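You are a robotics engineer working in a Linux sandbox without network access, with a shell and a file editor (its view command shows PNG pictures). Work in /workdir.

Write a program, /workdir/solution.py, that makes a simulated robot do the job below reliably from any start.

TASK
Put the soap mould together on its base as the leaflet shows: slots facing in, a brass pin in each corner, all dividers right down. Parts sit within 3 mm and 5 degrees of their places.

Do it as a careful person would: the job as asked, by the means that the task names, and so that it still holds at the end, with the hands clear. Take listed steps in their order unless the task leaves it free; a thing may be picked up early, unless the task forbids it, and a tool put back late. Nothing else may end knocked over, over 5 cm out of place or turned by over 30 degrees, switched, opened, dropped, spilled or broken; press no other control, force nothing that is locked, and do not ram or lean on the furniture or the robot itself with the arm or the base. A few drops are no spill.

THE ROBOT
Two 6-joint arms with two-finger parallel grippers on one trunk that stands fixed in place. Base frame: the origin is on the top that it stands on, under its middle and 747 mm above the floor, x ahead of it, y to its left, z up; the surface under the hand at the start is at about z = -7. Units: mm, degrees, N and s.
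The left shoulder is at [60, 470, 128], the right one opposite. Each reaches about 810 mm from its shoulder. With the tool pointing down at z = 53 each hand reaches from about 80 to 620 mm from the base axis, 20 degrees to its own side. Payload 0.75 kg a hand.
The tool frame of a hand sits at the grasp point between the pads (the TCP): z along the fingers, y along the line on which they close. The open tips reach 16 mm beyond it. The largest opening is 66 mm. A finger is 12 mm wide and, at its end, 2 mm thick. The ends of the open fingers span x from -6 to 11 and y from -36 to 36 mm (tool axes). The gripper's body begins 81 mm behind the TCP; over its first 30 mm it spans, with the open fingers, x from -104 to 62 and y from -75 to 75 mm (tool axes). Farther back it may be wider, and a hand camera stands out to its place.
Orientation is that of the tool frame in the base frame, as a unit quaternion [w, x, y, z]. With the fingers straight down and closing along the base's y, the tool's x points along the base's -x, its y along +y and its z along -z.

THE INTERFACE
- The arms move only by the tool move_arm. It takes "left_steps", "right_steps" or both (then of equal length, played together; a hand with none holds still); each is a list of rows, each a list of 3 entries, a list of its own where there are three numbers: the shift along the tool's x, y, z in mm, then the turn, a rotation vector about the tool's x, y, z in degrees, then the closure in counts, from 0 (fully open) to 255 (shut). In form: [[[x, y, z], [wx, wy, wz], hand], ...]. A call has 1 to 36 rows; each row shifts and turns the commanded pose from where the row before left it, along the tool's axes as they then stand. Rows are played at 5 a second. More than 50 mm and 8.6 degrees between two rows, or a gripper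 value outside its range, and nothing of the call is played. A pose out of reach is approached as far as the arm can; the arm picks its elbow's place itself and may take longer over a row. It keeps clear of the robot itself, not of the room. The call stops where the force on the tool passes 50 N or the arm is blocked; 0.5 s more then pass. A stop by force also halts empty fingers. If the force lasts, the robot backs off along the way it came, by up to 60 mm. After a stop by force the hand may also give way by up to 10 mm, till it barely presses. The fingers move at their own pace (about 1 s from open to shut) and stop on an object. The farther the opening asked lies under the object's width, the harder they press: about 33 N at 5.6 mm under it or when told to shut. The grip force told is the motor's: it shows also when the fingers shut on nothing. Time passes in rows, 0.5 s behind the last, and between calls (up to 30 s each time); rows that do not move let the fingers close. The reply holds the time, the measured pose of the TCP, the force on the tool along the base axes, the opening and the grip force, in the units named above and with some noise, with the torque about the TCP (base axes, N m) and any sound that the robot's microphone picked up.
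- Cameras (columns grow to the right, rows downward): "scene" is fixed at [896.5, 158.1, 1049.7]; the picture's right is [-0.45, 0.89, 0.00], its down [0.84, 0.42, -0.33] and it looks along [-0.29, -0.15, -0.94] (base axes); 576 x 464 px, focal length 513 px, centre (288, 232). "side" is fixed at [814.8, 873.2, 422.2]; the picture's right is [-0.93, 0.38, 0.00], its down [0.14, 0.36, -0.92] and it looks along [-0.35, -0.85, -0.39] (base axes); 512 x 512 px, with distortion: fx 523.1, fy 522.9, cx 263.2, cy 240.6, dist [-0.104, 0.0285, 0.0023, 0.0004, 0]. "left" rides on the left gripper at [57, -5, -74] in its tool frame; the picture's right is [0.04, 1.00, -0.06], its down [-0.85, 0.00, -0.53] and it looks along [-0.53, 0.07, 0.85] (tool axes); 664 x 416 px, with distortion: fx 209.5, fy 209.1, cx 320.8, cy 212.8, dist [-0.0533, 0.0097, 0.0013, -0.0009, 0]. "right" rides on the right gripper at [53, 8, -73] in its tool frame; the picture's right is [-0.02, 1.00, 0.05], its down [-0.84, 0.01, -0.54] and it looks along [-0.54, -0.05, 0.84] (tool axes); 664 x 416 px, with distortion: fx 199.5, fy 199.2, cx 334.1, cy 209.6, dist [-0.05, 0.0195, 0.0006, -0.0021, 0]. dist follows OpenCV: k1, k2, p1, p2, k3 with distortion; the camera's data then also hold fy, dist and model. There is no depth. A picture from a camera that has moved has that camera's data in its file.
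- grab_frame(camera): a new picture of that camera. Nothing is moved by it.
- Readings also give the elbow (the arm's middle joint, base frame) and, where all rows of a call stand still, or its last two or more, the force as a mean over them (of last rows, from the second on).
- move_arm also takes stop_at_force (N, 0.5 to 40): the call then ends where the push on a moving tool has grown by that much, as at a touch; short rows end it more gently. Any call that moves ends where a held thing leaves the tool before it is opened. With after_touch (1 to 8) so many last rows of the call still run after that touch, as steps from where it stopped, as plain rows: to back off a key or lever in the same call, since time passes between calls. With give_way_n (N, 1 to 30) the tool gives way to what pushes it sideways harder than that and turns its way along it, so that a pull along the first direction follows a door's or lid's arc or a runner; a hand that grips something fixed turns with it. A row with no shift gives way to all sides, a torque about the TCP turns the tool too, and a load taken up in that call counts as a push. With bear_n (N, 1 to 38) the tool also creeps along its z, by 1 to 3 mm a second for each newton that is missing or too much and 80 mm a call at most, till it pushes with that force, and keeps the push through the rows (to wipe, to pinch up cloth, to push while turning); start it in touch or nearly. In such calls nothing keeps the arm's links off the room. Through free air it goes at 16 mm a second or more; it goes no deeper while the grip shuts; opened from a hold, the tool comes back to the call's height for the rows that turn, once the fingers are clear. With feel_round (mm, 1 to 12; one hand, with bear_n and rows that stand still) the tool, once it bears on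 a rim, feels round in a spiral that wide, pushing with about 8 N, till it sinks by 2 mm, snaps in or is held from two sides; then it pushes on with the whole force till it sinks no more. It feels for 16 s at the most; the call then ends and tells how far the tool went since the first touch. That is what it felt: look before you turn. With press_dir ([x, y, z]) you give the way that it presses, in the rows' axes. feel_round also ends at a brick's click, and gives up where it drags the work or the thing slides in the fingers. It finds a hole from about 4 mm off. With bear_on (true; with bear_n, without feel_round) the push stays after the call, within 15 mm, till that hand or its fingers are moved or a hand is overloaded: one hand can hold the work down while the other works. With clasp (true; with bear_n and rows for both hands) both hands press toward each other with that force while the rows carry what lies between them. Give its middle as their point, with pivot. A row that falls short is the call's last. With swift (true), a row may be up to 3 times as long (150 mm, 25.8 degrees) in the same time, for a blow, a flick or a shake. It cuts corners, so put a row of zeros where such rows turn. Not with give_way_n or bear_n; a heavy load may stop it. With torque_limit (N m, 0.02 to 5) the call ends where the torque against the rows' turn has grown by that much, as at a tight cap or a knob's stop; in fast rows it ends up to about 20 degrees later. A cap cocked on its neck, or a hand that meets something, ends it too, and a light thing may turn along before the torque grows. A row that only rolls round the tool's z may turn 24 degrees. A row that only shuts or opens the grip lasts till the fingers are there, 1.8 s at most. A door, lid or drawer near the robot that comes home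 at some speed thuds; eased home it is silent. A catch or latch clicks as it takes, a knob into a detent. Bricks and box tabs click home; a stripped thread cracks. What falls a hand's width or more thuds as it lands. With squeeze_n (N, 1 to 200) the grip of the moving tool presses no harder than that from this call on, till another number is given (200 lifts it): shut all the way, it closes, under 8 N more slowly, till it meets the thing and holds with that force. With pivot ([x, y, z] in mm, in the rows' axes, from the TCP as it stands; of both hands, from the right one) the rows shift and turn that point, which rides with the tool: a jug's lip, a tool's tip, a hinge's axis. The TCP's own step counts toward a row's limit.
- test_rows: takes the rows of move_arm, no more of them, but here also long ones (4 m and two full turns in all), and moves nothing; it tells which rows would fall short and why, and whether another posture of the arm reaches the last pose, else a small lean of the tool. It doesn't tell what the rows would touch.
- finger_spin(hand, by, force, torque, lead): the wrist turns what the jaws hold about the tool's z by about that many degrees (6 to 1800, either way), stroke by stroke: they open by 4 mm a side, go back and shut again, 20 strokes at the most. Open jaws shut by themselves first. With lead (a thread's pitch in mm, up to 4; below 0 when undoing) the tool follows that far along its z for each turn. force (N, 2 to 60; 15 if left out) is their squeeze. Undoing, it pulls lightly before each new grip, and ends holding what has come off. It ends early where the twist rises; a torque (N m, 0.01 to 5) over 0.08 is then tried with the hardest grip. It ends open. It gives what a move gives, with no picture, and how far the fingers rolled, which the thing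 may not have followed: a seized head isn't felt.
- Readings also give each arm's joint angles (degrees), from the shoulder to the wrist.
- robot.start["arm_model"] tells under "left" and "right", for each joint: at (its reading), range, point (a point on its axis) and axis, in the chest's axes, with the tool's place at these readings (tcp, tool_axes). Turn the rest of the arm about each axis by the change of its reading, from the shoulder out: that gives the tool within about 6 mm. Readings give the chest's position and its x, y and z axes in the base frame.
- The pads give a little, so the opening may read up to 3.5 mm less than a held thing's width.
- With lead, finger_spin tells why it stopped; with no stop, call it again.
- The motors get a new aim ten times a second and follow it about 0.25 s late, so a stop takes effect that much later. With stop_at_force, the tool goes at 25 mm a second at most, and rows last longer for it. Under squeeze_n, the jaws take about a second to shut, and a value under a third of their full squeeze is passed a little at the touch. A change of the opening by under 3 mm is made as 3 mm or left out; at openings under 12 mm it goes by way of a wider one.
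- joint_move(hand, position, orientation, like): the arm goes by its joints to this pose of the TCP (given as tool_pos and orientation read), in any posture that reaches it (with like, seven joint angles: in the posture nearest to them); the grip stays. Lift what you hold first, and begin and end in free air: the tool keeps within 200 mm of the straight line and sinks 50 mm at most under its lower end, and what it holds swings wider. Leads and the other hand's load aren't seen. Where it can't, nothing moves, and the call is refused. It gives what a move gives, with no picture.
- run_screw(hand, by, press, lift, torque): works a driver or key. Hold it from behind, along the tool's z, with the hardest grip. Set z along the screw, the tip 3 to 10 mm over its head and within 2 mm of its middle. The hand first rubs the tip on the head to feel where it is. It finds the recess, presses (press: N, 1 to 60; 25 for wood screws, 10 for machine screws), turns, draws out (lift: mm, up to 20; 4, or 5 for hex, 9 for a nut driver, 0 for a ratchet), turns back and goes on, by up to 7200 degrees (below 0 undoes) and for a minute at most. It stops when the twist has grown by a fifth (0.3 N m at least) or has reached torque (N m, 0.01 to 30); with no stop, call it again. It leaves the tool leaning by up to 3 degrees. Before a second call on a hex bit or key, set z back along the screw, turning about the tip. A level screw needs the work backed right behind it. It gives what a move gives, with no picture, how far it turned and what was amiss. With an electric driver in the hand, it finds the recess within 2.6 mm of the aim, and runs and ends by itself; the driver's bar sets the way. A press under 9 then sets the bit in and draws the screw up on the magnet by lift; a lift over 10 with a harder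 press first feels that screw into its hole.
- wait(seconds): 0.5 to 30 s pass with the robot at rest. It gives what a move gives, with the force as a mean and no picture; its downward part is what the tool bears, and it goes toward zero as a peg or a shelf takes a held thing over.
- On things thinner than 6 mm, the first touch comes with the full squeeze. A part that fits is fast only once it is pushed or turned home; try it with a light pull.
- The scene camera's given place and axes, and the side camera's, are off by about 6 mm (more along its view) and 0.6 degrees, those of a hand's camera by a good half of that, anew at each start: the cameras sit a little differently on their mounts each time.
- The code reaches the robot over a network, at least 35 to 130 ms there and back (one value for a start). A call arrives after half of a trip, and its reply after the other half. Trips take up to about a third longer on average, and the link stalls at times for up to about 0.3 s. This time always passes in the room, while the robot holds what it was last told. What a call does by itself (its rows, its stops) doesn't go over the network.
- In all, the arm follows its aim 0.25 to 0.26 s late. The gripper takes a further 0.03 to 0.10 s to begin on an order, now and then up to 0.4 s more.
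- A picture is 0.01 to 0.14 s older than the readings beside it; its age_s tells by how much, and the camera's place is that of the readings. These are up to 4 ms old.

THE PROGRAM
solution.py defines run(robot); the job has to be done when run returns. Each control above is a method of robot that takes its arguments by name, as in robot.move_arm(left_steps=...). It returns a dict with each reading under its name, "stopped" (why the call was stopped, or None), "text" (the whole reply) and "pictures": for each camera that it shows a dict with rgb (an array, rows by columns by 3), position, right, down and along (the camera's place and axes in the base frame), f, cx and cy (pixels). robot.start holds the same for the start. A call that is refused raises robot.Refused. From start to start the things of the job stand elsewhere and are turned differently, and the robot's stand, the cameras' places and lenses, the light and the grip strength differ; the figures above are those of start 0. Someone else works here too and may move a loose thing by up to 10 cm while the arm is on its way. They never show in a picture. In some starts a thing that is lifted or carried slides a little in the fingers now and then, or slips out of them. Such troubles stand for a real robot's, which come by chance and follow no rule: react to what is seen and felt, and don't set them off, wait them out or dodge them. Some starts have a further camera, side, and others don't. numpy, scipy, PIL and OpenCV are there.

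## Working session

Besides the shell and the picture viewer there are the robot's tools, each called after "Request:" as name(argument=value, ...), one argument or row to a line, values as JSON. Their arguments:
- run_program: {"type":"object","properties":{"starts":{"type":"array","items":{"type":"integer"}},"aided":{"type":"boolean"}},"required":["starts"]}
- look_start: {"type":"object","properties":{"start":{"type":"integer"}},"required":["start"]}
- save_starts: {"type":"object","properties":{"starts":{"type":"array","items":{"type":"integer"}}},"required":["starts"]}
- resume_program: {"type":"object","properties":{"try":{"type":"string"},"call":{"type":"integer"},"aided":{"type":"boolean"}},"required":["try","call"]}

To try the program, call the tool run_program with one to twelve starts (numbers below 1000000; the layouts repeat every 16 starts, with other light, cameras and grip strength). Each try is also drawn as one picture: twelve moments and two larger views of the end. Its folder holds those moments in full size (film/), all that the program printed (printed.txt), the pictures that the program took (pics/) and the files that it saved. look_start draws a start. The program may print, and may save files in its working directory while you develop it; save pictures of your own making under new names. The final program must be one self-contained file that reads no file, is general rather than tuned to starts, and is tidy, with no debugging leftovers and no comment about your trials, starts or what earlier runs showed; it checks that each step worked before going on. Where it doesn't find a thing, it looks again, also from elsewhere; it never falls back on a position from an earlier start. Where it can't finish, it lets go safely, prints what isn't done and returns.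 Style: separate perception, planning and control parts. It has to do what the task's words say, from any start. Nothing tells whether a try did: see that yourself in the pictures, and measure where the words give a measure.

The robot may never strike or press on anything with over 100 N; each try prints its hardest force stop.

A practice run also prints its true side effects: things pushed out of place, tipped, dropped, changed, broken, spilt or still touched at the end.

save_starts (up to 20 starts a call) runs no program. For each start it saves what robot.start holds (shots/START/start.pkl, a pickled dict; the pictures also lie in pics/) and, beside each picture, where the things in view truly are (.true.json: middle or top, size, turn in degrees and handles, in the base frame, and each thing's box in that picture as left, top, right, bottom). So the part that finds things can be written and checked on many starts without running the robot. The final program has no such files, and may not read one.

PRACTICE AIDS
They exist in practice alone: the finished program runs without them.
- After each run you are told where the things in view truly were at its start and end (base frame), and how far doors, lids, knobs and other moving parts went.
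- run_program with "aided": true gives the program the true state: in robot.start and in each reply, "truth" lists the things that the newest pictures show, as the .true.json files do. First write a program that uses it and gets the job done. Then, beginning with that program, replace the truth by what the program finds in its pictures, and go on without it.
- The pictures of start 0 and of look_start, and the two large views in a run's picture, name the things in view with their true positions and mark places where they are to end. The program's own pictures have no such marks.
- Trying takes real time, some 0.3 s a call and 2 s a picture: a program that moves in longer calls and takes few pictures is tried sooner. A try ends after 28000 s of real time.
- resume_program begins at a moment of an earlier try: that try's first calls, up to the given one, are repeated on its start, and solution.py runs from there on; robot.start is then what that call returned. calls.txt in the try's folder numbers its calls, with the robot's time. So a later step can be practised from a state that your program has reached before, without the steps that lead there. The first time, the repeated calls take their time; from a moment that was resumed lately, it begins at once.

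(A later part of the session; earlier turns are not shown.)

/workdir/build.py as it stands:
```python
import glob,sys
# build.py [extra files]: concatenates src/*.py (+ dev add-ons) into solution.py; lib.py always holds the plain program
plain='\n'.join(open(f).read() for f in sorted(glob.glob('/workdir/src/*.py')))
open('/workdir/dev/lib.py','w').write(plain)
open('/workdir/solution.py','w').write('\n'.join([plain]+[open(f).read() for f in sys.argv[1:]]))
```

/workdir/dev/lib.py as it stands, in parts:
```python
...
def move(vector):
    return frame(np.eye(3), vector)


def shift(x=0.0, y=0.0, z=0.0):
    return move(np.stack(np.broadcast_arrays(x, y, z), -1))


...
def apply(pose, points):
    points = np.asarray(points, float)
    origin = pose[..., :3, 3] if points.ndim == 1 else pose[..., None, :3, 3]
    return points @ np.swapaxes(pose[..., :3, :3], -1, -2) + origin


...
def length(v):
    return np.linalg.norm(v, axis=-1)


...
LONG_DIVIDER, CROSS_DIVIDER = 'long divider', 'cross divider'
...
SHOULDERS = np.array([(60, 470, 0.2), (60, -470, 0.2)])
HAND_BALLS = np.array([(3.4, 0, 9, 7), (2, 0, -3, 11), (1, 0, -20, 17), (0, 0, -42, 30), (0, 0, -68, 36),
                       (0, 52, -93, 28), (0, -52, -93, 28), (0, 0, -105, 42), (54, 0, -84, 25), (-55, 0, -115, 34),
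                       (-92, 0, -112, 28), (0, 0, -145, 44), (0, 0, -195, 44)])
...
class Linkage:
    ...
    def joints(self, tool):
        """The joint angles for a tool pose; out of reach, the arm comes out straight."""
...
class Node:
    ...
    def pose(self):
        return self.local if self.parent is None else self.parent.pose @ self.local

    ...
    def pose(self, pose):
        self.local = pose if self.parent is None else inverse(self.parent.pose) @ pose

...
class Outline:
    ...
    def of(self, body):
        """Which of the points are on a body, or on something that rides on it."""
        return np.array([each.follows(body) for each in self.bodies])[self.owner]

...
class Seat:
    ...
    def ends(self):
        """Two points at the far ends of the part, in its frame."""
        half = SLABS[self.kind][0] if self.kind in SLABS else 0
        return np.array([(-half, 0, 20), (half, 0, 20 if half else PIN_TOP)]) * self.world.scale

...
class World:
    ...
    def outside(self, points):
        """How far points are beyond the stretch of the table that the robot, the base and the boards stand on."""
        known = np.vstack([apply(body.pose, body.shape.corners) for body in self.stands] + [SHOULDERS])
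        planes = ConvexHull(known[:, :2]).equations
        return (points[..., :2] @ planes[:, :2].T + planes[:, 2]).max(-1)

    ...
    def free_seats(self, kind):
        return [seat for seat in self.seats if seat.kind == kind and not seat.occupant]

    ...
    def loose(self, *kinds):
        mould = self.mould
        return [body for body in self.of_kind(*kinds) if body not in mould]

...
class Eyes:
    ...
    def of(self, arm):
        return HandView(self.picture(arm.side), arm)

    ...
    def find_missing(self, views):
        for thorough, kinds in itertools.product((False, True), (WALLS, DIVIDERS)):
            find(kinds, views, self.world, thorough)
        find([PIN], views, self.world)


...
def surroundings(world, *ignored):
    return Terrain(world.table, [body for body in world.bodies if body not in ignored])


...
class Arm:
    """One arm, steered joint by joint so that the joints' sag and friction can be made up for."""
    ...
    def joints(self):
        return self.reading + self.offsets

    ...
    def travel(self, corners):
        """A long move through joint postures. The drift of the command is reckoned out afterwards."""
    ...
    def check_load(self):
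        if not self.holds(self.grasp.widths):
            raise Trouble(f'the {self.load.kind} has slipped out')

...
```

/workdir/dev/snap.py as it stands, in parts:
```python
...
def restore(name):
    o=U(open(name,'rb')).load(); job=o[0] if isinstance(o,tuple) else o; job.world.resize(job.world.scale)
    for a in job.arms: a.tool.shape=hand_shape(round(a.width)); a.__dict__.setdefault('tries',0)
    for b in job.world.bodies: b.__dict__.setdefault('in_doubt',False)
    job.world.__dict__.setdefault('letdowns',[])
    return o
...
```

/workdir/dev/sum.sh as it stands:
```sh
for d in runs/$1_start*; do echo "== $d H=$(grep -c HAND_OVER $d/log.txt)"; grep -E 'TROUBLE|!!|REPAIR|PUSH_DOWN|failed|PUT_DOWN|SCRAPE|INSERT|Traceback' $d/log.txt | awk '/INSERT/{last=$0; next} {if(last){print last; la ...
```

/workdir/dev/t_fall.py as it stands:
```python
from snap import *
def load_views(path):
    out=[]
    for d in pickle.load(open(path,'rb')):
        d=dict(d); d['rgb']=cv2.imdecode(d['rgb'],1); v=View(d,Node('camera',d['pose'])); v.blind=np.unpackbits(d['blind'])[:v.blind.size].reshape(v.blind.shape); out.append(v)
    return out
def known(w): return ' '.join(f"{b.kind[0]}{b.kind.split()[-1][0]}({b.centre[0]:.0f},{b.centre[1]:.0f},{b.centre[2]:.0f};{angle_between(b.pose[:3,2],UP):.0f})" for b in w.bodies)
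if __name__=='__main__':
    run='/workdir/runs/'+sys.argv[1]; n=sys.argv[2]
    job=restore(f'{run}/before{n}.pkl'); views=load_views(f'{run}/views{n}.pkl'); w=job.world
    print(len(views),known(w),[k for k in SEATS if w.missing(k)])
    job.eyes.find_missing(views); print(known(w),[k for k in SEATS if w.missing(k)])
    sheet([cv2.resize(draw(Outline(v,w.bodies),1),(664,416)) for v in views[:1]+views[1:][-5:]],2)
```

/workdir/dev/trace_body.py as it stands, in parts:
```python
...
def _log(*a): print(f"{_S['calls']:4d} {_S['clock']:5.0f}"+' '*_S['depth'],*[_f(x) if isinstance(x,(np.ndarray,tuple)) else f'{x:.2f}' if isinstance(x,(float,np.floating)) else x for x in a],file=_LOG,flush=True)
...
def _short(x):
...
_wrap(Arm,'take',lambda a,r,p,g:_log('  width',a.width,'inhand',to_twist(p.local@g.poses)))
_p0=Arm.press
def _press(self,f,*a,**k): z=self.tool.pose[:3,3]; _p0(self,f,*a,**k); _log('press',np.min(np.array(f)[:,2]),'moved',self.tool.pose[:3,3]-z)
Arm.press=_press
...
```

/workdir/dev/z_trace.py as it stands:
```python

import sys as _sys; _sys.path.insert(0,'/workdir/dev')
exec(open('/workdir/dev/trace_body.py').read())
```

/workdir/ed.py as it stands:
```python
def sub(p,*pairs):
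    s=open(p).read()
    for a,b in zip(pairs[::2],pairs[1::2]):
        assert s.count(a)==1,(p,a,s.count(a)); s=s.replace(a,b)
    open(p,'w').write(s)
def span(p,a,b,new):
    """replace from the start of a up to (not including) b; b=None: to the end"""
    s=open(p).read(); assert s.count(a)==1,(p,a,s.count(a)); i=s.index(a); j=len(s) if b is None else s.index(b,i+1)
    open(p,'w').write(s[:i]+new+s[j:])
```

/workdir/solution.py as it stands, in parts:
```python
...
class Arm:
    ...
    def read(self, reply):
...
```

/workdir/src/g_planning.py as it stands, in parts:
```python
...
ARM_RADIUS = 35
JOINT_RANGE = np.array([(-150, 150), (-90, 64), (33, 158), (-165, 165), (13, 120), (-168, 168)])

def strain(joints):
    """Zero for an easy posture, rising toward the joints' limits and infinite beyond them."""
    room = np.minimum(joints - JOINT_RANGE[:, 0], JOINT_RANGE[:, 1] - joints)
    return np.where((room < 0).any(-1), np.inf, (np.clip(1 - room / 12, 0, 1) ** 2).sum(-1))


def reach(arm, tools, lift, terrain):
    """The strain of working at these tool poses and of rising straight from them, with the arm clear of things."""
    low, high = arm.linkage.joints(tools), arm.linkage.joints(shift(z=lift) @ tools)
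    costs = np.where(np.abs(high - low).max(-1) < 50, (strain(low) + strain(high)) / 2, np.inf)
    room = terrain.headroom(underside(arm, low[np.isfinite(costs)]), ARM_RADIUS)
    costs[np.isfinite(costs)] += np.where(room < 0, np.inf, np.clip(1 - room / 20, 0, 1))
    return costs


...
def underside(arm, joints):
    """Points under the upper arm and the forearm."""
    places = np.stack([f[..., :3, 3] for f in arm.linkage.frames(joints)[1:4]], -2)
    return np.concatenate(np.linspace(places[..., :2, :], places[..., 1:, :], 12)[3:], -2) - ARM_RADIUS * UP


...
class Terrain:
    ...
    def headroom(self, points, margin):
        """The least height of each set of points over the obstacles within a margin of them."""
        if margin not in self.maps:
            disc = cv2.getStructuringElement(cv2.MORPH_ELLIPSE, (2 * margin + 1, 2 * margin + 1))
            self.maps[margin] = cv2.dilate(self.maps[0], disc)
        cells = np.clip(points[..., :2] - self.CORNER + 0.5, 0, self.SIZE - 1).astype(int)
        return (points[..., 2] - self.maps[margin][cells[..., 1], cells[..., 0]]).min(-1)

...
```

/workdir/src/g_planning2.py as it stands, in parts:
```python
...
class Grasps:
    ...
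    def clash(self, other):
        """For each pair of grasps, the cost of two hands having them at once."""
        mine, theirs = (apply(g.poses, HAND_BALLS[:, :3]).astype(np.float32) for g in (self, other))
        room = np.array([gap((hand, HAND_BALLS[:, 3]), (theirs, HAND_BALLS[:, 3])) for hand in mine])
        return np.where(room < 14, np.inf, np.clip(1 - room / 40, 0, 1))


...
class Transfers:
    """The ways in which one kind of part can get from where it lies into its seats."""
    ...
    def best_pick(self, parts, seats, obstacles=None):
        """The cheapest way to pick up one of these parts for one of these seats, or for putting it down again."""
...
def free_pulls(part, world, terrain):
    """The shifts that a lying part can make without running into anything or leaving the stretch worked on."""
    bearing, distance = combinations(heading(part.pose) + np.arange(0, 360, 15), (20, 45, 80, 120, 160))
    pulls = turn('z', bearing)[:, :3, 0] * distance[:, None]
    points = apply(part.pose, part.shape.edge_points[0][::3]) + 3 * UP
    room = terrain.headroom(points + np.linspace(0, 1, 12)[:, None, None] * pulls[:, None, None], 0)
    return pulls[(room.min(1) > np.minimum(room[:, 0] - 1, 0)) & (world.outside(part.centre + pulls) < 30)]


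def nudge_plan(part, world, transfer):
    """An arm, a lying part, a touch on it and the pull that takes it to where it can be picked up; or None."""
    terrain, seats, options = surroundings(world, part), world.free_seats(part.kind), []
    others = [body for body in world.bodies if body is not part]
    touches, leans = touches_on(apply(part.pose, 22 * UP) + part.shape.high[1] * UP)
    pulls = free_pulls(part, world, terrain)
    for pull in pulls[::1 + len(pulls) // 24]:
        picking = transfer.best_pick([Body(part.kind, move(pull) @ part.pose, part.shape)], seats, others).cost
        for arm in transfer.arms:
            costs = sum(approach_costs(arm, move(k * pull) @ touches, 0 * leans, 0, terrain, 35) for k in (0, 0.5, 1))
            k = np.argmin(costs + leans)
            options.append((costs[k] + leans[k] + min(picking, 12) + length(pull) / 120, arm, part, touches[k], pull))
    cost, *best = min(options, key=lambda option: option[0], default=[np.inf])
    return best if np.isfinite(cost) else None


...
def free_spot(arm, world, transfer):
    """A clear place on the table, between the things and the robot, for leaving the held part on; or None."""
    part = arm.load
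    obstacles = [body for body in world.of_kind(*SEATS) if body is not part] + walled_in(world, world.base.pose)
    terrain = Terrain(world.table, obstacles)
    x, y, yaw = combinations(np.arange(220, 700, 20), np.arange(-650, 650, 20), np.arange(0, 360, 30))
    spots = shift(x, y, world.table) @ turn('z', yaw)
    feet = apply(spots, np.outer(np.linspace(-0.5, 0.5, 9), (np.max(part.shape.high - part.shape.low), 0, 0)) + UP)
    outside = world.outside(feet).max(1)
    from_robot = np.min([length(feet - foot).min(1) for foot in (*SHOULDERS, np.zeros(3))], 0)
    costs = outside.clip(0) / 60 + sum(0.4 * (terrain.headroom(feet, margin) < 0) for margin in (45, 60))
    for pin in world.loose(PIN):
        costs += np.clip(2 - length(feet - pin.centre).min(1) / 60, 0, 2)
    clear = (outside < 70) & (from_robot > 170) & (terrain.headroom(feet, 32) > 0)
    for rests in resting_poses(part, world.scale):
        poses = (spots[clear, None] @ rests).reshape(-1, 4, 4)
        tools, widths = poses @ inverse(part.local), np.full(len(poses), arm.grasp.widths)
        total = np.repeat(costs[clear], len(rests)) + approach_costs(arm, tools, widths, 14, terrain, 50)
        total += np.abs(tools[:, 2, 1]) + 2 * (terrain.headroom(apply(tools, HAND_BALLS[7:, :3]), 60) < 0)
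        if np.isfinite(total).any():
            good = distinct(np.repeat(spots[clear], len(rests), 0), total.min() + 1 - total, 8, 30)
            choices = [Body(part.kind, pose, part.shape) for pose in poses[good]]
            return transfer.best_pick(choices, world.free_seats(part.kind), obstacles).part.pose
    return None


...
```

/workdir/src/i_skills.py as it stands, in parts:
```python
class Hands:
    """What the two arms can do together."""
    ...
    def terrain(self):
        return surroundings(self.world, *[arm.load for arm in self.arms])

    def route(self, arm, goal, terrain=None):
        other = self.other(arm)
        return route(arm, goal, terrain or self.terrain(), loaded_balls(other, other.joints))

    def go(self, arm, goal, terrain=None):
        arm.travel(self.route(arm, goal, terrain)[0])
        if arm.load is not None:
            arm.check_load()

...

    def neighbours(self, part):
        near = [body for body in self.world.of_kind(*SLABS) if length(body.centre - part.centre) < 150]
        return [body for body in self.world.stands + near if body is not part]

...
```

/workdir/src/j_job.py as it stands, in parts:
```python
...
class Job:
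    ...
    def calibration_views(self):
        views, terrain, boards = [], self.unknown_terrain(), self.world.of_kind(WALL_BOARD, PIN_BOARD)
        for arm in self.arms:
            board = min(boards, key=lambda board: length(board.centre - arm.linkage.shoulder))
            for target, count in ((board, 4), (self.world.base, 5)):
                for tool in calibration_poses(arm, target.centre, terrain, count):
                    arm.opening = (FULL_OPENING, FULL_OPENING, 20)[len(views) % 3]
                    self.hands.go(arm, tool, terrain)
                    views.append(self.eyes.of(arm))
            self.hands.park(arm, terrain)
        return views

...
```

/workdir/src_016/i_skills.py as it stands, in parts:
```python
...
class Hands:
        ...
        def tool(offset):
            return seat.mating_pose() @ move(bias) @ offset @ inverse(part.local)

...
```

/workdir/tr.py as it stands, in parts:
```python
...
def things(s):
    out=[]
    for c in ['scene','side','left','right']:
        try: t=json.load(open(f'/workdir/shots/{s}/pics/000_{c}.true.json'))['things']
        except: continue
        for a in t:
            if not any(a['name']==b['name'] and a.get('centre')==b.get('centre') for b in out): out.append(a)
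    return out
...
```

```bash
cd /workdir; export OMP_NUM_THREADS=1 OPENBLAS_NUM_THREADS=1; python - <<'E'
from ed import *
sub('src/g_planning.py',
"(13, 120), (-168, 168)])","(13, 120), (-166, 166)])",
'''def reach(arm, tools, lift, terrain):
    """The strain of working at these tool poses and of rising straight from them, with the arm clear of things."""
    low, high = arm.linkage.joints(tools), arm.linkage.joints(shift(z=lift) @ tools)
    costs = np.where(np.abs(high - low).max(-1) < 50, (strain(low) + strain(high)) / 2, np.inf)
    room = terrain.headroom(underside(arm, low[np.isfinite(costs)]), ARM_RADIUS)
    costs[np.isfinite(costs)] += np.where(room < 0, np.inf, np.clip(1 - room / 20, 0, 1))
    return costs
''','''def tightness(room, least, ample):
    """Zero for ample room, rising to one at the least that will do, and infinite below that."""
    return np.where(room < least, np.inf, np.clip((ample - room) / (ample - least), 0, 1))


def reach(arm, tools, lift, terrain):
    """The strain of working at these tool poses and of rising straight from them, clear of things and of the arm."""
    low, high = arm.linkage.joints(tools), arm.linkage.joints(shift(z=lift) @ tools)
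    costs = np.where(np.abs(high - low).max(-1) < 50, (strain(low) + strain(high)) / 2, np.inf)
    able = np.isfinite(costs)
    hand = apply(tools[able], HAND_BALLS[:, :3]) - arm.linkage.shoulder
    costs[able] += (tightness(terrain.headroom(underside(arm, low[able]), ARM_RADIUS), 0, 20)
                    + 2 * tightness((length(hand[..., :2]) - HAND_BALLS[:, 3]).min(-1), 110, 210) ** 2)
    return costs
''')
sub('src/g_planning2.py',
"        return np.where(room < 14, np.inf, np.clip(1 - room / 40, 0, 1))","        return 0.65 * tightness(room, 14, 40)",
'''    """The shifts that a lying part can make without running into anything or leaving the stretch worked on."""''',
'''    """Shifts that a lying part can make without running into anything, each with a cost for where it ends."""''',
'''    return pulls[(room.min(1) > np.minimum(room[:, 0] - 1, 0)) & (world.outside(part.centre + pulls) < 30)]
''','''    free = (room.min(1) > np.minimum(room[:, 0] - 1, 0)) & (world.outside(part.centre + pulls) < 30)
    costs = (distance / 120 + np.abs(length(part.centre + pulls - SHOULDERS[:, None]).min(0) - 380) / 150
             + sum(terrain.headroom(points + pulls[:, None], margin) < 0 for margin in (7, 15, 25)))
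    return [(pulls[k], costs[k]) for k in np.argsort(costs) if free[k]]
''',
'''    pulls = free_pulls(part, world, terrain)
    for pull in pulls[::1 + len(pulls) // 24]:
''','''    for pull, cost in free_pulls(part, world, terrain)[:24]:
''',
"min(picking, 12) + length(pull) / 120, arm","min(picking, 12) + cost, arm",
'''    costs = outside.clip(0) / 60 + sum(0.4 * (terrain.headroom(feet, margin) < 0) for margin in (45, 60))
''','''    costs = (outside.clip(0) / 60 + tightness(from_robot, 170, 270)
             + sum(0.4 * (terrain.headroom(feet, margin) < 0) for margin in (45, 60)))
''',
"(outside < 70) & (from_robot > 170) & (","(outside < 70) & np.isfinite(costs) & (")
sub('src/i_skills.py',
'''    def neighbours(self, part):''','''    def look_from(self, arm, tool, terrain):
        """A picture from a pose, or from as near to it as the arm gets."""
        with suppress(Trouble):
            self.go(arm, tool, terrain)
        return self.eyes.of(arm)

    def neighbours(self, part):''')
sub('src/j_job.py',
'''                    self.hands.go(arm, tool, terrain)
                    views.append(self.eyes.of(arm))
''','''                    views.append(self.hands.look_from(arm, tool, terrain))
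''',
'''            self.hands.go(arm, tool, terrain)
            views.append(self.eyes.of(arm))
''','''            views.append(self.hands.look_from(arm, tool, terrain))
''')
sub('dev/trace_body.py',"_p0=Arm.press\n","""def _go(self,arm,goal,terrain=None):
    c,room=self.route(arm,goal,terrain)
    if room<8: _log('LOWROOM',arm.side,room,_short(arm.tool.pose),_short(goal),'unknown' if terrain else '')
    arm.travel(c)
    if arm.load is not None: arm.check_load()
Hands.go=_go
_p0=Arm.press
""")
E
python build.py; cd dev; cat > t_nu.py <<'E'
from t_fall import *
import time
for a in sys.argv[1:]:
    r,n=a.split(':'); run=f'/workdir/runs/{r}'
    job=restore(f'{run}/before{n}.pkl'); job.eyes.find_missing(load_views(f'{run}/views{n}.pkl')); w=job.world; T=Transfers(CROSS_DIVIDER,w,job.arms)
    for part in [b for b in w.loose(CROSS_DIVIDER) if b.pose[2,2]<0.9]:
        for _ in range(4):
            t=time.time(); p=T.best_pick([part],w.free_seats(CROSS_DIVIDER)); print(a,part.centre,'cost %.1f'%p.cost)
            if np.isfinite(p.cost): break
            q=nudge_plan(part,w,T); print('  nudge',q and (q[0].side,q[2][:3,2],q[3]),'%.0fs'%(time.time()-t))
            if not q: break
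            part.pose=move(q[3])@part.pose
E
(python t_nu.py 029_start31:240 029_start28:153 028_start69:698 & python t_nu.py 028_start91:779 028_start91:689 028_start66:722; wait)
```

```text
028_start91:779 [552.2 231.5  28.9] cost 3.6
028_start91:689 [527.5 235.0  28.4] cost inf
  nudge ('left', array([ 0.0,  0.0, -1.0]), array([ 3.7, 44.8,  0.0])) 21s
028_start91:689 [531.2 279.8  28.4] cost 4.3
028_start66:722 [351.4  58.4   1.6] cost 5.9
029_start31:240 [300.1  89.0  -5.4] cost inf
  nudge ('left', array([-0.2,  0.0, -1.0]), array([-0.2, 20.0,  0.0])) 8s
029_start31:240 [299.9 109.0  -5.4] cost inf
  nudge ('left', array([-0.2,  0.0, -1.0]), array([-0.2, 20.0,  0.0])) 8s
029_start31:240 [299.7 129.0  -5.4] cost inf
  nudge ('left', array([-0.2,  0.0, -1.0]), array([-0.2, 20.0,  0.0])) 8s
029_start31:240 [299.5 149.0  -5.4] cost inf
  nudge ('left', array([-0.2,  0.0, -1.0]), array([  0.2, -20.0,   0.0])) 6s
029_start28:153 [517.0 348.1  18.6] cost inf
  nudge ('left', array([ 0.1, -0.2, -1.0]), array([-20.7,  77.3,   0.0])) 21s
029_start28:153 [496.3 425.4  18.6] cost 4.3
028_start69:698 [510.9 310.9  25.8] cost 6.5
```

```bash
cd /workdir/dev; export OMP_NUM_THREADS=1 OPENBLAS_NUM_THREADS=1; cat > t_nu2.py <<'E'
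from t_fall import *
run='/workdir/runs/029_start31'; n=240
job=restore(f'{run}/before{n}.pkl'); job.eyes.find_missing(load_views(f'{run}/views{n}.pkl')); w=job.world
part=[b for b in w.loose(CROSS_DIVIDER) if b.pose[2,2]<0.9][0]; t=surroundings(w,part)
print(known(w)); print(w.table)
for p,c in free_pulls(part,w,t)[:30]: print(p,round(c,1),end='; ')
m=surroundings(w).maps[0]; im=np.uint8(np.clip((m-w.table)**.5*25,0,255))[500:1400,100:750]; cv2.imwrite('/workdir/v/a.png',im.T)
E
python t_nu2.py
```

```text
bb(492,91,12;0) pb(423,378,12;0) wb(516,-242,-3;0) sw(516,-194,26;1) lw(515,-292,26;0) sw(517,-144,26;0) lw(514,-342,26;0) ld(516,-243,24;1) cd(381,228,21;1) cd(559,230,21;0) cd(311,366,34;0) pp(522,356,39;0) pp(521,411,39;3) pp(516,460,40;2) pp(562,325,-1;85) ll(199,45,122;0) cd(300,89,-5;86)
-10.021817108178867
[-0.2 20.0  0.0] 3.5; [ 5.0 19.4  0.0] 3.5; [-0.5 45.0  0.0] 3.6; [  0.2 -20.0   0.0] 3.8; [  5.4 -19.3   0.0] 3.8; [  0.5 -45.0   0.0] 4.1; [  0.8 -80.0   0.0] 4.6; [   1.2 -120.0    0.0] 4.8; /workdir/dev/t_nu2.py:7: RuntimeWarning: invalid value encountered in sqrt
  m=surroundings(w).maps[0]; im=np.uint8(np.clip((m-w.table)**.5*25,0,255))[500:1400,100:750]; cv2.imwrite('/workdir/v/a.png',im.T)
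/workdir/dev/t_nu2.py:7: RuntimeWarning: invalid value encountered in cast
  m=surroundings(w).maps[0]; im=np.uint8(np.clip((m-w.table)**.5*25,0,255))[500:1400,100:750]; cv2.imwrite('/workdir/v/a.png',im.T)
```

View /workdir/v/a.png

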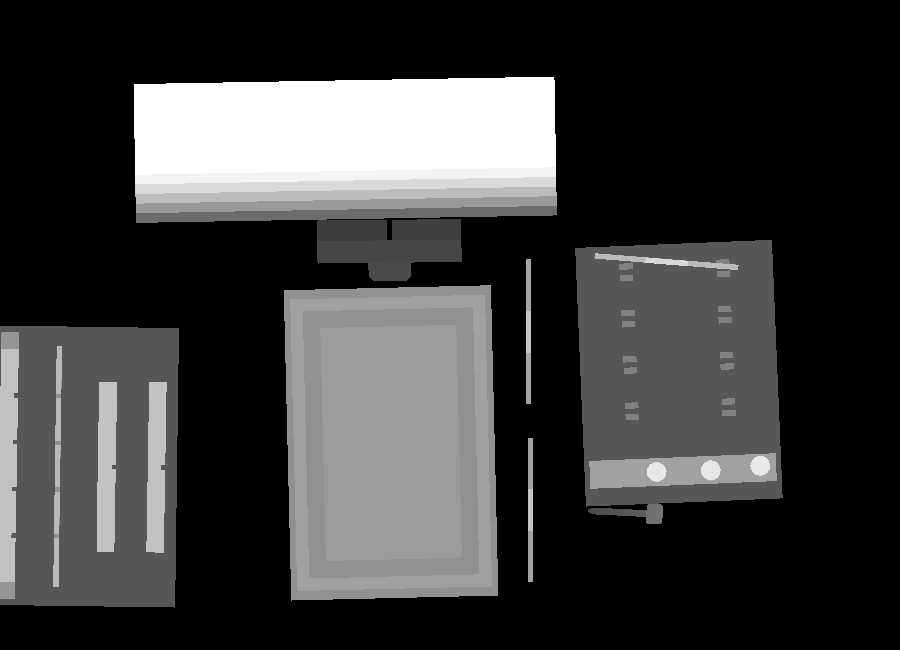

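```bash
cd /workdir; export OMP_NUM_THREADS=1 OPENBLAS_NUM_THREADS=1; grep -n "picking" src/g_planning2.py; python - <<'E'
from ed import *
sub('src/g_planning2.py',
'''seats, others).cost
        for arm in transfer.arms:
''','''seats, others).cost
        cost += min(picking, 14 - length(pull) / 40)
        for arm in transfer.arms:
''',"leans[k] + min(picking, 12) + cost, arm","leans[k] + cost, arm")
E
python build.py dev/z_trace.py; cd dev; python t_nu.py 029_start31:240
```

```text
150:        """For each of the part's symmetries and each grasp, the cost of picking it up."""
312:        picking = transfer.best_pick([Body(part.kind, move(pull) @ part.pose, part.shape)], seats, others).cost
316:            options.append((costs[k] + leans[k] + min(picking, 12) + cost, arm, part, touches[k], pull))
029_start31:240 [300.1  89.0  -5.4] cost inf
  nudge ('left', array([-0.3, -0.3, -0.9]), array([   1.2, -120.0,    0.0])) 8s
029_start31:240 [301.3 -31.0  -5.4] cost inf
  nudge ('right', array([-0.2,  0.0, -1.0]), array([  32.2, -115.6,    0.0])) 14s
029_start31:240 [ 333.5 -146.6   -5.4] cost 4.1
```

```bash
cd /workdir; python build.py dev/z_trace.py; tail -3 solution.py; python -c "import ast;ast.parse(open('solution.py').read())"; free -m | head -2; ps aux | grep -c python
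```

```text
import sys as _sys; _sys.path.insert(0,'/workdir/dev')
exec(open('/workdir/dev/trace_body.py').read())
               total        used        free      shared  buff/cache   available
Mem:            3984         384        3616          13         215        3600
2
```

Request:
run_program(
  starts=[51,56,64,65,68,71,73,82],
)

```text
start 51: the program ran to its end; ended at 1492 s after 802 calls; force stops 0; side effects: none; picture: runs/030_start51/film.png
truly, at the start (base frame, mm): soap mould base middle [499.0, 32.0, 10.0], turned 158.0 degrees; long mould wall middle [496.0, -335.0, 24.0], turned -5.0 degrees; short mould wall middle [508.0, -199.0, 24.0], turned -5.0 degrees; long mould wall middle [500.0, -289.0, 24.0], turned -5.0 degrees; short mould wall middle [511.0, -154.0, 24.0], turned -5.0 degrees; long divider middle [504.0, -244.0, 22.0], turned -5.0 degrees; cross divider middle [331.0, 297.0, 31.0], turned 120.0 degrees; brass corner pin middle [603.0, 273.0, -3.0], turned -87.0 degrees; cross divider middle [370.0, 313.0, 31.0], turned 100.0 degrees; brass corner pin middle [513.0, 316.0, 36.0], turned 82.0 degrees; cross divider middle [411.0, 321.0, 31.0], turned -80.0 degrees; brass corner pin middle [504.0, 362.0, 36.0], turned 100.0 degrees; cross divider middle [441.0, 320.0, 31.0], turned -78.0 degrees; brass corner pin middle [496.0, 407.0, 36.0], turned 46.0 degrees; soap mould leaflet middle [178.0, -103.0, 124.0], turned 94.0 degrees; divider board middle [421.0, 322.0, 10.0], turned 100.0 degrees
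truly, at the end (base frame, mm): soap mould base middle [500.0, 31.0, 10.0], turned 158.0 degrees; long mould wall middle [527.0, 96.0, 44.0], turned 158.0 degrees; short mould wall middle [607.0, -11.0, 44.0], turned 68.0 degrees; long mould wall middle [475.0, -35.0, 44.0], turned -22.0 degrees; short mould wall middle [394.0, 73.0, 44.0], turned -112.0 degrees; long divider middle [501.0, 30.0, 47.0], turned 159.0 degrees; cross divider middle [560.0, 7.0, 55.0], turned 68.0 degrees; brass corner pin middle [580.0, -77.0, 47.0], turned -155.0 degrees; cross divider middle [441.0, 54.0, 55.0], turned -112.0 degrees; brass corner pin middle [632.0, 54.0, 47.0], turned -57.0 degrees; cross divider middle [481.0, 38.0, 55.0], turned -112.0 degrees; brass corner pin middle [368.0, 8.0, 47.0], turned -111.0 degrees; cross divider middle [520.0, 22.0, 55.0], turned -112.0 degrees; brass corner pin middle [420.0, 138.0, 47.0], turned -167.0 degrees; divider board middle [419.0, 322.0, 10.0], turned 100.0 degrees
The mould is assembled.

start 56: the program ran to its end; ended at 1690 s after 854 calls; force stops 0; side effects: none; picture: runs/030_start56/film.png
truly, at the start (base frame, mm): soap mould base middle [508.0, 128.0, 16.0], turned 156.0 degrees; long mould wall middle [484.0, -270.0, 30.0], turned -8.0 degrees; short mould wall middle [504.0, -135.0, 30.0], turned -8.0 degrees; long mould wall middle [491.0, -225.0, 30.0], turned -8.0 degrees; short mould wall middle [510.0, -90.0, 30.0], turned -8.0 degrees; long divider middle [497.0, -180.0, 28.0], turned -8.0 degrees; cross divider middle [310.0, 411.0, 37.0], turned -62.0 degrees; brass corner pin middle [559.0, 334.0, 3.0], turned 158.0 degrees; cross divider middle [366.0, 415.0, 37.0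], turned -80.0 degrees; brass corner pin middle [494.0, 415.0, 42.0], turned 99.0 degrees; cross divider middle [394.0, 424.0, 37.0], turned -81.0 degrees; brass corner pin middle [490.0, 463.0, 42.0], turned 99.0 degrees; cross divider middle [430.0, 441.0, 37.0], turned -88.0 degrees; brass corner pin middle [483.0, 509.0, 42.0], turned 99.0 degrees; divider board middle [403.0, 425.0, 16.0], turned 99.0 degrees
truly, at the end (base frame, mm): soap mould base middle [473.0, 141.0, 16.0], turned 175.0 degrees; long mould wall middle [478.0, 211.0, 50.0], turned 175.0 degrees; short mould wall middle [587.0, 132.0, 50.0], turned 85.0 degrees; long mould wall middle [466.0, 71.0, 50.0], turned -5.0 degrees; short mould wall middle [358.0, 151.0, 50.0], turned -95.0 degrees; long divider middle [472.0, 141.0, 53.0], turned 175.0 degrees; cross divider middle [537.0, 135.0, 61.0], turned 85.0 degrees; brass corner pin middle [581.0, 61.0, 53.0], turned 31.0 degrees; cross divider middle [494.0, 139.0, 61.0], turned 85.0 degrees; brass corner pin middle [353.0, 81.0, 53.0], turned -76.0 degrees; cross divider middle [409.0, 147.0, 61.0], turned -95.0 degrees; brass corner pin middle [593.0, 202.0, 53.0], turned 9.0 degrees; cross divider middle [451.0, 142.0, 61.0], turned -95.0 degrees; brass corner pin middle [364.0, 221.0, 53.0], turned 40.0 degrees; divider board middle [402.0, 425.0, 16.0], turned 99.0 degrees
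The mould is assembled.

start 64: the simulator could not run this start; take another

start 65: the program ran to its end; ended at 1458 s after 772 calls; force stops 0; side effects: none; picture: runs/030_start65/film.png
truly, at the start (base frame, mm): soap mould base middle [540.0, 11.0, 18.0], turned 99.0 degrees; long mould wall middle [548.0, -380.0, 32.0], turned 18.0 degrees; short mould wall middle [506.0, -248.0, 32.0], turned 18.0 degrees; long mould wall middle [534.0, -336.0, 32.0], turned 18.0 degrees; short mould wall middle [492.0, -204.0, 32.0], turned 18.0 degrees; long divider middle [520.0, -292.0, 30.0], turned 18.0 degrees; cross divider middle [373.0, 298.0, 38.0], turned -67.0 degrees; brass corner pin middle [628.0, 257.0, 4.0], turned -91.0 degrees; cross divider middle [416.0, 300.0, 38.0], turned -87.0 degrees; brass corner pin middle [561.0, 284.0, 44.0], turned 93.0 degrees; cross divider middle [459.0, 303.0, 38.0], turned -87.0 degrees; brass corner pin middle [559.0, 332.0, 44.0], turned 93.0 degrees; cross divider middle [502.0, 305.0, 38.0], turned -87.0 degrees; brass corner pin middle [558.0, 422.0, 4.0], turned 62.0 degrees; soap mould leaflet middle [208.0, -8.0, 131.0], turned 79.0 degrees; divider board middle [469.0, 303.0, 18.0], turned 93.0 degrees
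truly, at the end (base frame, mm): soap mould base middle [499.0, 25.0, 18.0], turned 78.0 degrees; long mould wall middle [569.0, 10.0, 52.0], turned 78.0 degrees; short mould wall middle [475.0, -89.0, 52.0], turned -12.0 degrees; long mould wall middle [429.0, 40.0, 52.0], turned -102.0 degrees; short mould wall middle [523.0, 139.0, 52.0], turned 168.0 degrees; long divider middle [499.0, 25.0, 54.0], turned 78.0 degrees; cross divider middle [503.0, 46.0, 63.0], turned -12.0 degrees; brass corner pin middle [544.0, -103.0, 54.0], turned -145.0 degrees; cross divider middle [486.0, -39.0, 63.0], turned 168.0 degrees; brass corner pin middle [593.0, 123.0, 54.0], turned -14.0 degrees; cross divider middle [494.0, 3.0, 63.0], turned -12.0 degrees; brass corner pin middle [453.0, 153.0, 54.0], turned 96.0 degrees; cross divider middle [512.0, 88.0, 63.0], turned -12.0 degrees; brass corner pin middle [405.0, -74.0, 54.0], turned 14.0 degrees; divider board middle [466.0, 303.0, 18.0], turned 93.0 degrees
The mould is assembled.

start 68: the program ran to its end; ended at 1284 s after 710 calls; force stops 0; side effects: none; picture: runs/030_start68/film.png
truly, at the start (base frame, mm): soap mould base middle [459.0, -43.0, 12.0], turned 109.0 degrees; long mould wall middle [441.0, -492.0, 27.0], turned -12.0 degrees; short mould wall middle [482.0, -348.0, 27.0], turned -12.0 degrees; long mould wall middle [452.0, -444.0, 27.0], turned -12.0 degrees; short mould wall middle [483.0, -298.0, 27.0], turned -12.0 degrees; long divider middle [453.0, -388.0, 25.0], turned -5.0 degrees; cross divider middle [372.0, 270.0, 34.0], turned -90.0 degrees; brass corner pin middle [615.0, 159.0, 21.0], turned 80.0 degrees; cross divider middle [448.0, 238.0, 34.0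], turned 81.0 degrees; brass corner pin middle [589.0, 223.0, 40.0], turned 38.0 degrees; cross divider middle [480.0, 256.0, 34.0], turned -93.0 degrees; brass corner pin middle [589.0, 277.0, 40.0], turned 87.0 degrees; cross divider middle [533.0, 249.0, 34.0], turned -86.0 degrees; brass corner pin middle [554.0, 361.0, 5.0], turned -172.0 degrees; soap mould leaflet middle [164.0, -91.0, 123.0], turned 85.0 degrees; divider board middle [490.0, 255.0, 12.0], turned 87.0 degrees
truly, at the end (base frame, mm): soap mould base middle [433.0, -15.0, 12.0], turned 93.0 degrees; long mould wall middle [510.0, -11.0, 49.0], turned 93.0 degrees; short mould wall middle [440.0, -141.0, 49.0], turned 3.0 degrees; long mould wall middle [356.0, -19.0, 49.0], turned -87.0 degrees; short mould wall middle [428.0, 110.0, 49.0], turned -177.0 degrees; long divider middle [433.0, -15.0, 52.0], turned 93.0 degrees; cross divider middle [430.0, 55.0, 61.0], turned 3.0 degrees; brass corner pin middle [350.0, 107.0, 52.0], turned 164.0 degrees; cross divider middle [434.0, -39.0, 61.0], turned -177.0 degrees; brass corner pin middle [362.0, -145.0, 52.0], turned 64.0 degrees; cross divider middle [432.0, 8.0, 61.0], turned -177.0 degrees; brass corner pin middle [504.0, 114.0, 52.0], turned -8.0 degrees; cross divider middle [437.0, -85.0, 61.0], turned -177.0 degrees; brass corner pin middle [517.0, -137.0, 52.0], turned 166.0 degrees; mould wall board middle [462.0, -395.0, 4.0], turned 78.0 degrees
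The mould is assembled.

start 71: the program ran to its end; ended at 1540 s after 808 calls; force stops 0; side effects: none; picture: runs/030_start71/film.png
truly, at the start (base frame, mm): soap mould base middle [526.0, 68.0, 18.0], turned -159.0 degrees; long mould wall middle [570.0, -316.0, 33.0], turned 1.0 degrees; short mould wall middle [568.0, -173.0, 33.0], turned 1.0 degrees; long mould wall middle [569.0, -268.0, 33.0], turned 1.0 degrees; short mould wall middle [568.0, -126.0, 33.0], turned 1.0 degrees; long divider middle [553.0, -217.0, 30.0], turned 8.0 degrees; cross divider middle [310.0, 321.0, 39.0], turned -82.0 degrees; brass corner pin middle [616.0, 259.0, 4.0], turned 164.0 degrees; cross divider middle [391.0, 322.0, 39.0], turned -86.0 degrees; brass corner pin middle [522.0, 333.0, 45.0], turned 101.0 degrees; cross divider middle [431.0, 332.0, 39.0], turned -76.0 degrees; brass corner pin middle [485.0, 399.0, 16.0], turned -170.0 degrees; cross divider middle [475.0, 342.0, 39.0], turned -78.0 degrees; brass corner pin middle [493.0, 446.0, 18.0], turned 105.0 degrees; soap mould leaflet middle [199.0, 23.0, 131.0], turned 106.0 degrees; divider board middle [425.0, 339.0, 18.0], turned 101.0 degrees
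truly, at the end (base frame, mm): soap mould base middle [492.0, 81.0, 18.0], turned -159.0 degrees; long mould wall middle [466.0, 149.0, 54.0], turned -159.0 degrees; short mould wall middle [380.0, 37.0, 54.0], turned -69.0 degrees; long mould wall middle [519.0, 12.0, 54.0], turned 21.0 degrees; short mould wall middle [604.0, 124.0, 54.0], turned 111.0 degrees; long divider middle [493.0, 81.0, 56.0], turned -159.0 degrees; cross divider middle [513.0, 89.0, 65.0], turned 111.0 degrees; brass corner pin middle [407.0, -32.0, 56.0], turned 70.0 degrees; cross divider middle [556.0, 105.0, 65.0], turned 112.0 degrees; brass corner pin middle [354.0, 106.0, 56.0], turned 24.0 degrees; cross divider middle [429.0, 56.0, 65.0], turned 111.0 degrees; brass corner pin middle [577.0, 193.0, 56.0], turned -153.0 degrees; cross divider middle [472.0, 73.0, 65.0], turned 111.0 degrees; brass corner pin middle [631.0, 56.0, 56.0], turned -107.0 degrees; divider board middle [427.0, 340.0, 18.0], turned 101.0 degrees
The mould is assembled.

start 73: the program ran to its end; ended at 1491 s after 786 calls; force stops 0; side effects: none; picture: runs/030_start73/film.png
truly, at the start (base frame, mm): soap mould base middle [448.0, 0.0, 15.0], turned 87.0 degrees; long mould wall middle [435.0, -391.0, 29.0], turned -7.0 degrees; short mould wall middle [442.0, -253.0, 29.0], turned -6.0 degrees; long mould wall middle [432.0, -344.0, 29.0], turned -6.0 degrees; short mould wall middle [447.0, -207.0, 29.0], turned -6.0 degrees; long divider middle [437.0, -304.0, 27.0], turned -13.0 degrees; cross divider middle [417.0, 338.0, 35.0], turned -102.0 degrees; brass corner pin middle [623.0, 226.0, 23.0], turned 54.0 degrees; cross divider middle [453.0, 326.0, 35.0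], turned -114.0 degrees; brass corner pin middle [599.0, 245.0, 41.0], turned 34.0 degrees; cross divider middle [509.0, 293.0, 35.0], turned 75.0 degrees; brass corner pin middle [591.0, 282.0, 13.0], turned 162.0 degrees; cross divider middle [551.0, 282.0, 35.0], turned 75.0 degrees; brass corner pin middle [624.0, 337.0, 41.0], turned 75.0 degrees; soap mould leaflet middle [187.0, -29.0, 128.0], turned 86.0 degrees; divider board middle [519.0, 291.0, 15.0], turned 75.0 degrees
truly, at the end (base frame, mm): soap mould base middle [433.0, 29.0, 15.0], turned 76.0 degrees; long mould wall middle [502.0, 12.0, 49.0], turned 76.0 degrees; short mould wall middle [462.0, 142.0, 49.0], turned 166.0 degrees; long mould wall middle [364.0, 47.0, 49.0], turned -104.0 degrees; short mould wall middle [404.0, -83.0, 49.0], turned -14.0 degrees; long divider middle [433.0, 30.0, 52.0], turned 76.0 degrees; cross divider middle [416.0, -33.0, 60.0], turned 166.0 degrees; brass corner pin middle [335.0, -65.0, 52.0], turned -140.0 degrees; cross divider middle [439.0, 50.0, 60.0], turned -14.0 degrees; brass corner pin middle [531.0, 124.0, 52.0], turned -41.0 degrees; cross divider middle [449.0, 93.0, 60.0], turned 166.0 degrees; brass corner pin middle [473.0, -101.0, 52.0], turned 41.0 degrees; cross divider middle [428.0, 8.0, 60.0], turned 166.0 degrees; brass corner pin middle [393.0, 160.0, 52.0], turned -61.0 degrees; mould wall board middle [436.0, -301.0, 8.0], turned 83.0 degrees
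The mould is assembled.

start 82: the program ran to its end; ended at 1463 s after 775 calls; force stops 0; side effects: none; picture: runs/030_start82/film.png
truly, at the start (base frame, mm): soap mould base middle [494.0, -83.0, 21.0], turned -103.0 degrees; long mould wall middle [441.0, -486.0, 37.0], turned -12.0 degrees; short mould wall middle [474.0, -335.0, 37.0], turned -12.0 degrees; long mould wall middle [452.0, -436.0, 37.0], turned -12.0 degrees; short mould wall middle [485.0, -285.0, 37.0], turned -12.0 degrees; long divider middle [463.0, -386.0, 34.0], turned -12.0 degrees; cross divider middle [432.0, 252.0, 44.0], turned -105.0 degrees; brass corner pin middle [566.0, 112.0, 16.0], turned 134.0 degrees; cross divider middle [466.0, 254.0, 44.0], turned -102.0 degrees; brass corner pin middle [625.0, 172.0, 50.0], turned 75.0 degrees; cross divider middle [525.0, 226.0, 44.0], turned -105.0 degrees; brass corner pin middle [618.0, 235.0, 19.0], turned -13.0 degrees; cross divider middle [579.0, 215.0, 44.0], turned -112.0 degrees; brass corner pin middle [627.0, 302.0, 16.0], turned 160.0 degrees; soap mould leaflet middle [182.0, 5.0, 132.0], turned 71.0 degrees; mould wall board middle [463.0, -386.0, 13.0], turned 78.0 degrees
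truly, at the end (base frame, mm): soap mould base middle [477.0, -77.0, 21.0], turned -109.0 degrees; long mould wall middle [552.0, -103.0, 59.0], turned 71.0 degrees; short mould wall middle [519.0, 46.0, 59.0], turned 161.0 degrees; long mould wall middle [402.0, -52.0, 59.0], turned -109.0 degrees; short mould wall middle [435.0, -200.0, 59.0], turned -19.0 degrees; long divider middle [477.0, -78.0, 62.0], turned -109.0 degrees; cross divider middle [470.0, -100.0, 72.0], turned -19.0 degrees; brass corner pin middle [510.0, -225.0, 62.0], turned -3.0 degrees; cross divider middle [500.0, -8.0, 72.0], turned -19.0 degrees; brass corner pin middle [444.0, 71.0, 62.0], turned 44.0 degrees; cross divider middle [454.0, -146.0, 72.0], turned 161.0 degrees; brass corner pin middle [360.0, -174.0, 62.0], turned 143.0 degrees; cross divider middle [486.0, -55.0, 72.0], turned 161.0 degrees; brass corner pin middle [594.0, 19.0, 62.0], turned 121.0 degrees; mould wall board middle [463.0, -386.0, 13.0], turned 78.0 degrees
The mould is assembled.
```

```bash
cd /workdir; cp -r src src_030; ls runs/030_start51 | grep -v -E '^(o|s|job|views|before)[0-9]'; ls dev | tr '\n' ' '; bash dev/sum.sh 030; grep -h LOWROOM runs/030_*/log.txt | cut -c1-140
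```

```text
calls.txt
film
film.png
joints.pkl
log.txt
pics
printed.txt
solution.py
__pycache__ at.py colstats.py fitctl.py fitctl2.py fitfinger.py fitgeo.py fitgeo2.py fitkin.py kin.py lib.py ortho.py ov.py ovg.py pincases.py plot.py pshapes.py resume.txt show.sh snap.py st_div.py st_enter.py st_pin.py st_watch.py sum.sh sv.py t1.py t2.py t_60.py t_60b.py t_b61.py t_blk.py t_blk2.py t_brass.py t_cal.py t_cal2.py t_cal3.py t_cand.py t_cd.py t_chain.py t_clip.py t_cnt.py t_ctl.py t_dry.py t_end.py t_fall.py t_fd.py t_find.py t_fol.py t_fric.py t_fric2.py t_fric3.py t_fs.py t_fs2.py t_fs3.py t_fv.py t_gr.py t_gs.py t_leaf.py t_leaf2.py t_loop.py t_lw.py t_mask.py t_mem.py t_nu.py t_nu2.py t_p1.py t_p2.py t_p3.py t_p4.py t_p5.py t_p6.py t_p7.py t_parts.py t_pin.py t_pin9.py t_pinpick.py t_pinreach.py t_pinshow.py t_reach.py t_seated.py t_self.py t_show.py t_st.py t_stands.py t_sv.py t_top.py t_trunk.py t_unr.py t_walls.py t_way.py trace_body.py truth.py util.py z_ctl.py z_drop.py z_probe.py z_survey.py z_trace.py zoom.py == runs/030_start51 H=9
 124   308  INSERT left seat(long wall 0,74)
 146   340    SCRAPE
 149   344    SCRAPE
 152   349    SCRAPE
 226   495  INSERT right seat(short wall -121,0)
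 259   550     failed
 802  1492 END cpu 288 lw[0.8 0.2 0.6] lw[0.5 0.3 0.3] sw[0.7 -0.4 0.6] sw[0.3 0.2 0.3] pp[0.6 0.5 0.0] pp[0.2 -0.3 0.0] pp[0.4 -0.1 0.0] pp[1.2 -0.5 0.0] ld[0.6 0.9 0.4] cd[0.2 0.8 0.2] cd[0.6 0.4 0.3] cd[0.7 0.3 0.4] cd[0.8 -0.1 0.2]
== runs/030_start56 H=10
 117   345  INSERT left seat(long wall 0,74)
 141   392   TROUBLE no long wall can be reached
 183   507  INSERT left seat(long wall 0,-74)
 199   537    SCRAPE
 211   551    SCRAPE
 214   555    SCRAPE
 341   795  INSERT left seat(pin -121,-74)
 353   820     failed
 697  1431  INSERT left seat(cross divider -23,0)
 716  1460     failed
 854  1690 END cpu 402 lw[0.2 0.2 0.5] lw[0.2 0.2 0.2] sw[0.4 0.1 0.1] sw[0.4 0.6 0.6] pp[0.8 -0.1 0.0] pp[0.6 0.6 0.0] pp[0.4 -0.2 0.0] pp[0.6 -0.2 0.0] ld[0.6 0.5 0.2] cd[0.7 0.7 0.1] cd[1.1 0.8 0.2] cd[0.9 0.5 0.4] cd[0.7 1.1 0.7]
== runs/030_start65 H=6
  66   202   TROUBLE the base is not seen where it should be
 435   875  INSERT right seat(pin -121,-74)
 479   943    !! stopped in row 10 (right hand): the held thing left the tool; the commanded pose is now the measured one
 479   943    TROUBLE the right arm stopped: stopped in row 10 (right hand): the held thing left the tool; the commanded pose is n
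 772  1458 END cpu 286 lw[1.2 0.3 0.4] lw[0.7 0.3 0.5] sw[0.7 0.5 0.2] sw[0.2 0.6 0.4] pp[0.3 -0.0 0.0] pp[0.6 -1.1 0.0] pp[1.0 0.4 0.0] pp[0.5 1.4 0.0] ld[0.7 0.6 0.1] cd[1.4 0.5 0.4] cd[0.7 0.4 0.4] cd[0.8 0.3 0.2] cd[0.9 0.3 0.1]
== runs/030_start68 H=3
 447   841  INSERT right seat(long divider 0,0)
 463   871     failed
 592  1076  INSERT left seat(cross divider 23,0)
 614  1113     failed
 710  1284 END cpu 201 lw[0.3 0.3 0.1] lw[1.1 0.1 0.2] sw[0.9 0.0 0.6] sw[0.3 0.3 0.2] pp[0.5 0.1 0.0] pp[0.4 0.5 0.0] pp[0.4 0.6 0.0] pp[0.8 0.8 0.0] ld[0.8 0.4 0.2] cd[1.6 2.1 1.1] cd[1.6 0.2 1.0] cd[0.3 0.6 0.1] cd[1.4 0.2 0.1]
== runs/030_start71 H=6
 151   365  INSERT left seat(long wall 0,74)
 169   395    SCRAPE
 363   745  INSERT left seat(pin -121,-74)
 405   817     TROUBLE the pin is not between the fingers
 427   870  INSERT left seat(pin 121,-74)
 438   891     failed
 454   906     failed
 808  1540 END cpu 291 lw[0.5 -0.1 0.1] lw[0.4 0.4 0.2] sw[0.3 0.3 0.2] sw[0.3 0.0 0.4] pp[0.8 -0.7 0.0] pp[0.4 0.5 0.0] pp[0.6 0.6 0.0] pp[0.7 -0.2 0.0] ld[0.5 0.6 0.1] cd[0.6 0.6 0.3] cd[0.2 0.4 0.0] cd[0.6 0.7 0.0] cd[1.0 0.9 0.4]
== runs/030_start73 H=3
  81   250  INSERT right seat(long wall 0,-74)
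 117   306    !! stopped in row 7 (right hand): the held thing left the tool; the commanded pose is now the measured one
 117   306    TROUBLE the right arm stopped: stopped in row 7 (right hand): the held thing left the tool; the commanded pose is no
 313   654  INSERT left seat(pin -121,74)
 353   725    TROUBLE the pin is not seen where it should be
 381   793  INSERT left seat(pin 121,-74)
 401   825     failed
 624  1188  INSERT left seat(cross divider -23,0)
 670  1260    !! stopped in row 7 (left hand): the held thing left the tool; the commanded pose is now the measured one
 670  1260    TROUBLE the left arm stopped: stopped in row 7 (left hand): the held thing left the tool; the commanded pose is now 
 786  1491 END cpu 296 lw[0.5 0.5 0.5] lw[0.9 0.0 0.4] sw[0.7 0.3 0.7] sw[0.7 0.7 0.7] pp[0.4 1.2 0.0] pp[0.5 -0.3 0.0] pp[0.1 -0.4 0.0] pp[0.5 -1.1 0.0] ld[0.5 0.6 0.0] cd[0.5 -0.1 0.1] cd[0.6 0.5 0.1] cd[0.9 0.5 0.3] cd[1.1 0.7 0.3]
== runs/030_start82 H=6
 229   464  INSERT left seat(pin 121,74)
 273   538    !! stopped in row 7 (left hand): the held thing left the tool; the commanded pose is now the measured one
 273   538    TROUBLE the left arm stopped: stopped in row 7 (left hand): the held thing left the tool; the commanded pose is now 
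 299   601  INSERT left seat(pin 121,-74)
 347   681  PUT_DOWN left [357.8 330.0 0.2]/-0/83
 386   760  INSERT right seat(pin -121,-74)
 440   858 PUT_DOWN left [300.0 330.0 -2.3]/30/0
 775  1462 END cpu 242 lw[0.9 0.5 0.7] lw[1.4 0.3 0.2] sw[1.4 0.4 0.5] sw[0.4 0.2 0.5] pp[1.1 -0.6 0.0] pp[0.4 1.5 0.0] pp[1.2 0.0 0.0] pp[0.9 0.5 0.0] ld[0.8 0.9 0.3] cd[0.7 0.8 0.2] cd[1.0 1.3 0.4] cd[0.7 1.0 0.7] cd[1.4 1.4 0.5]
```

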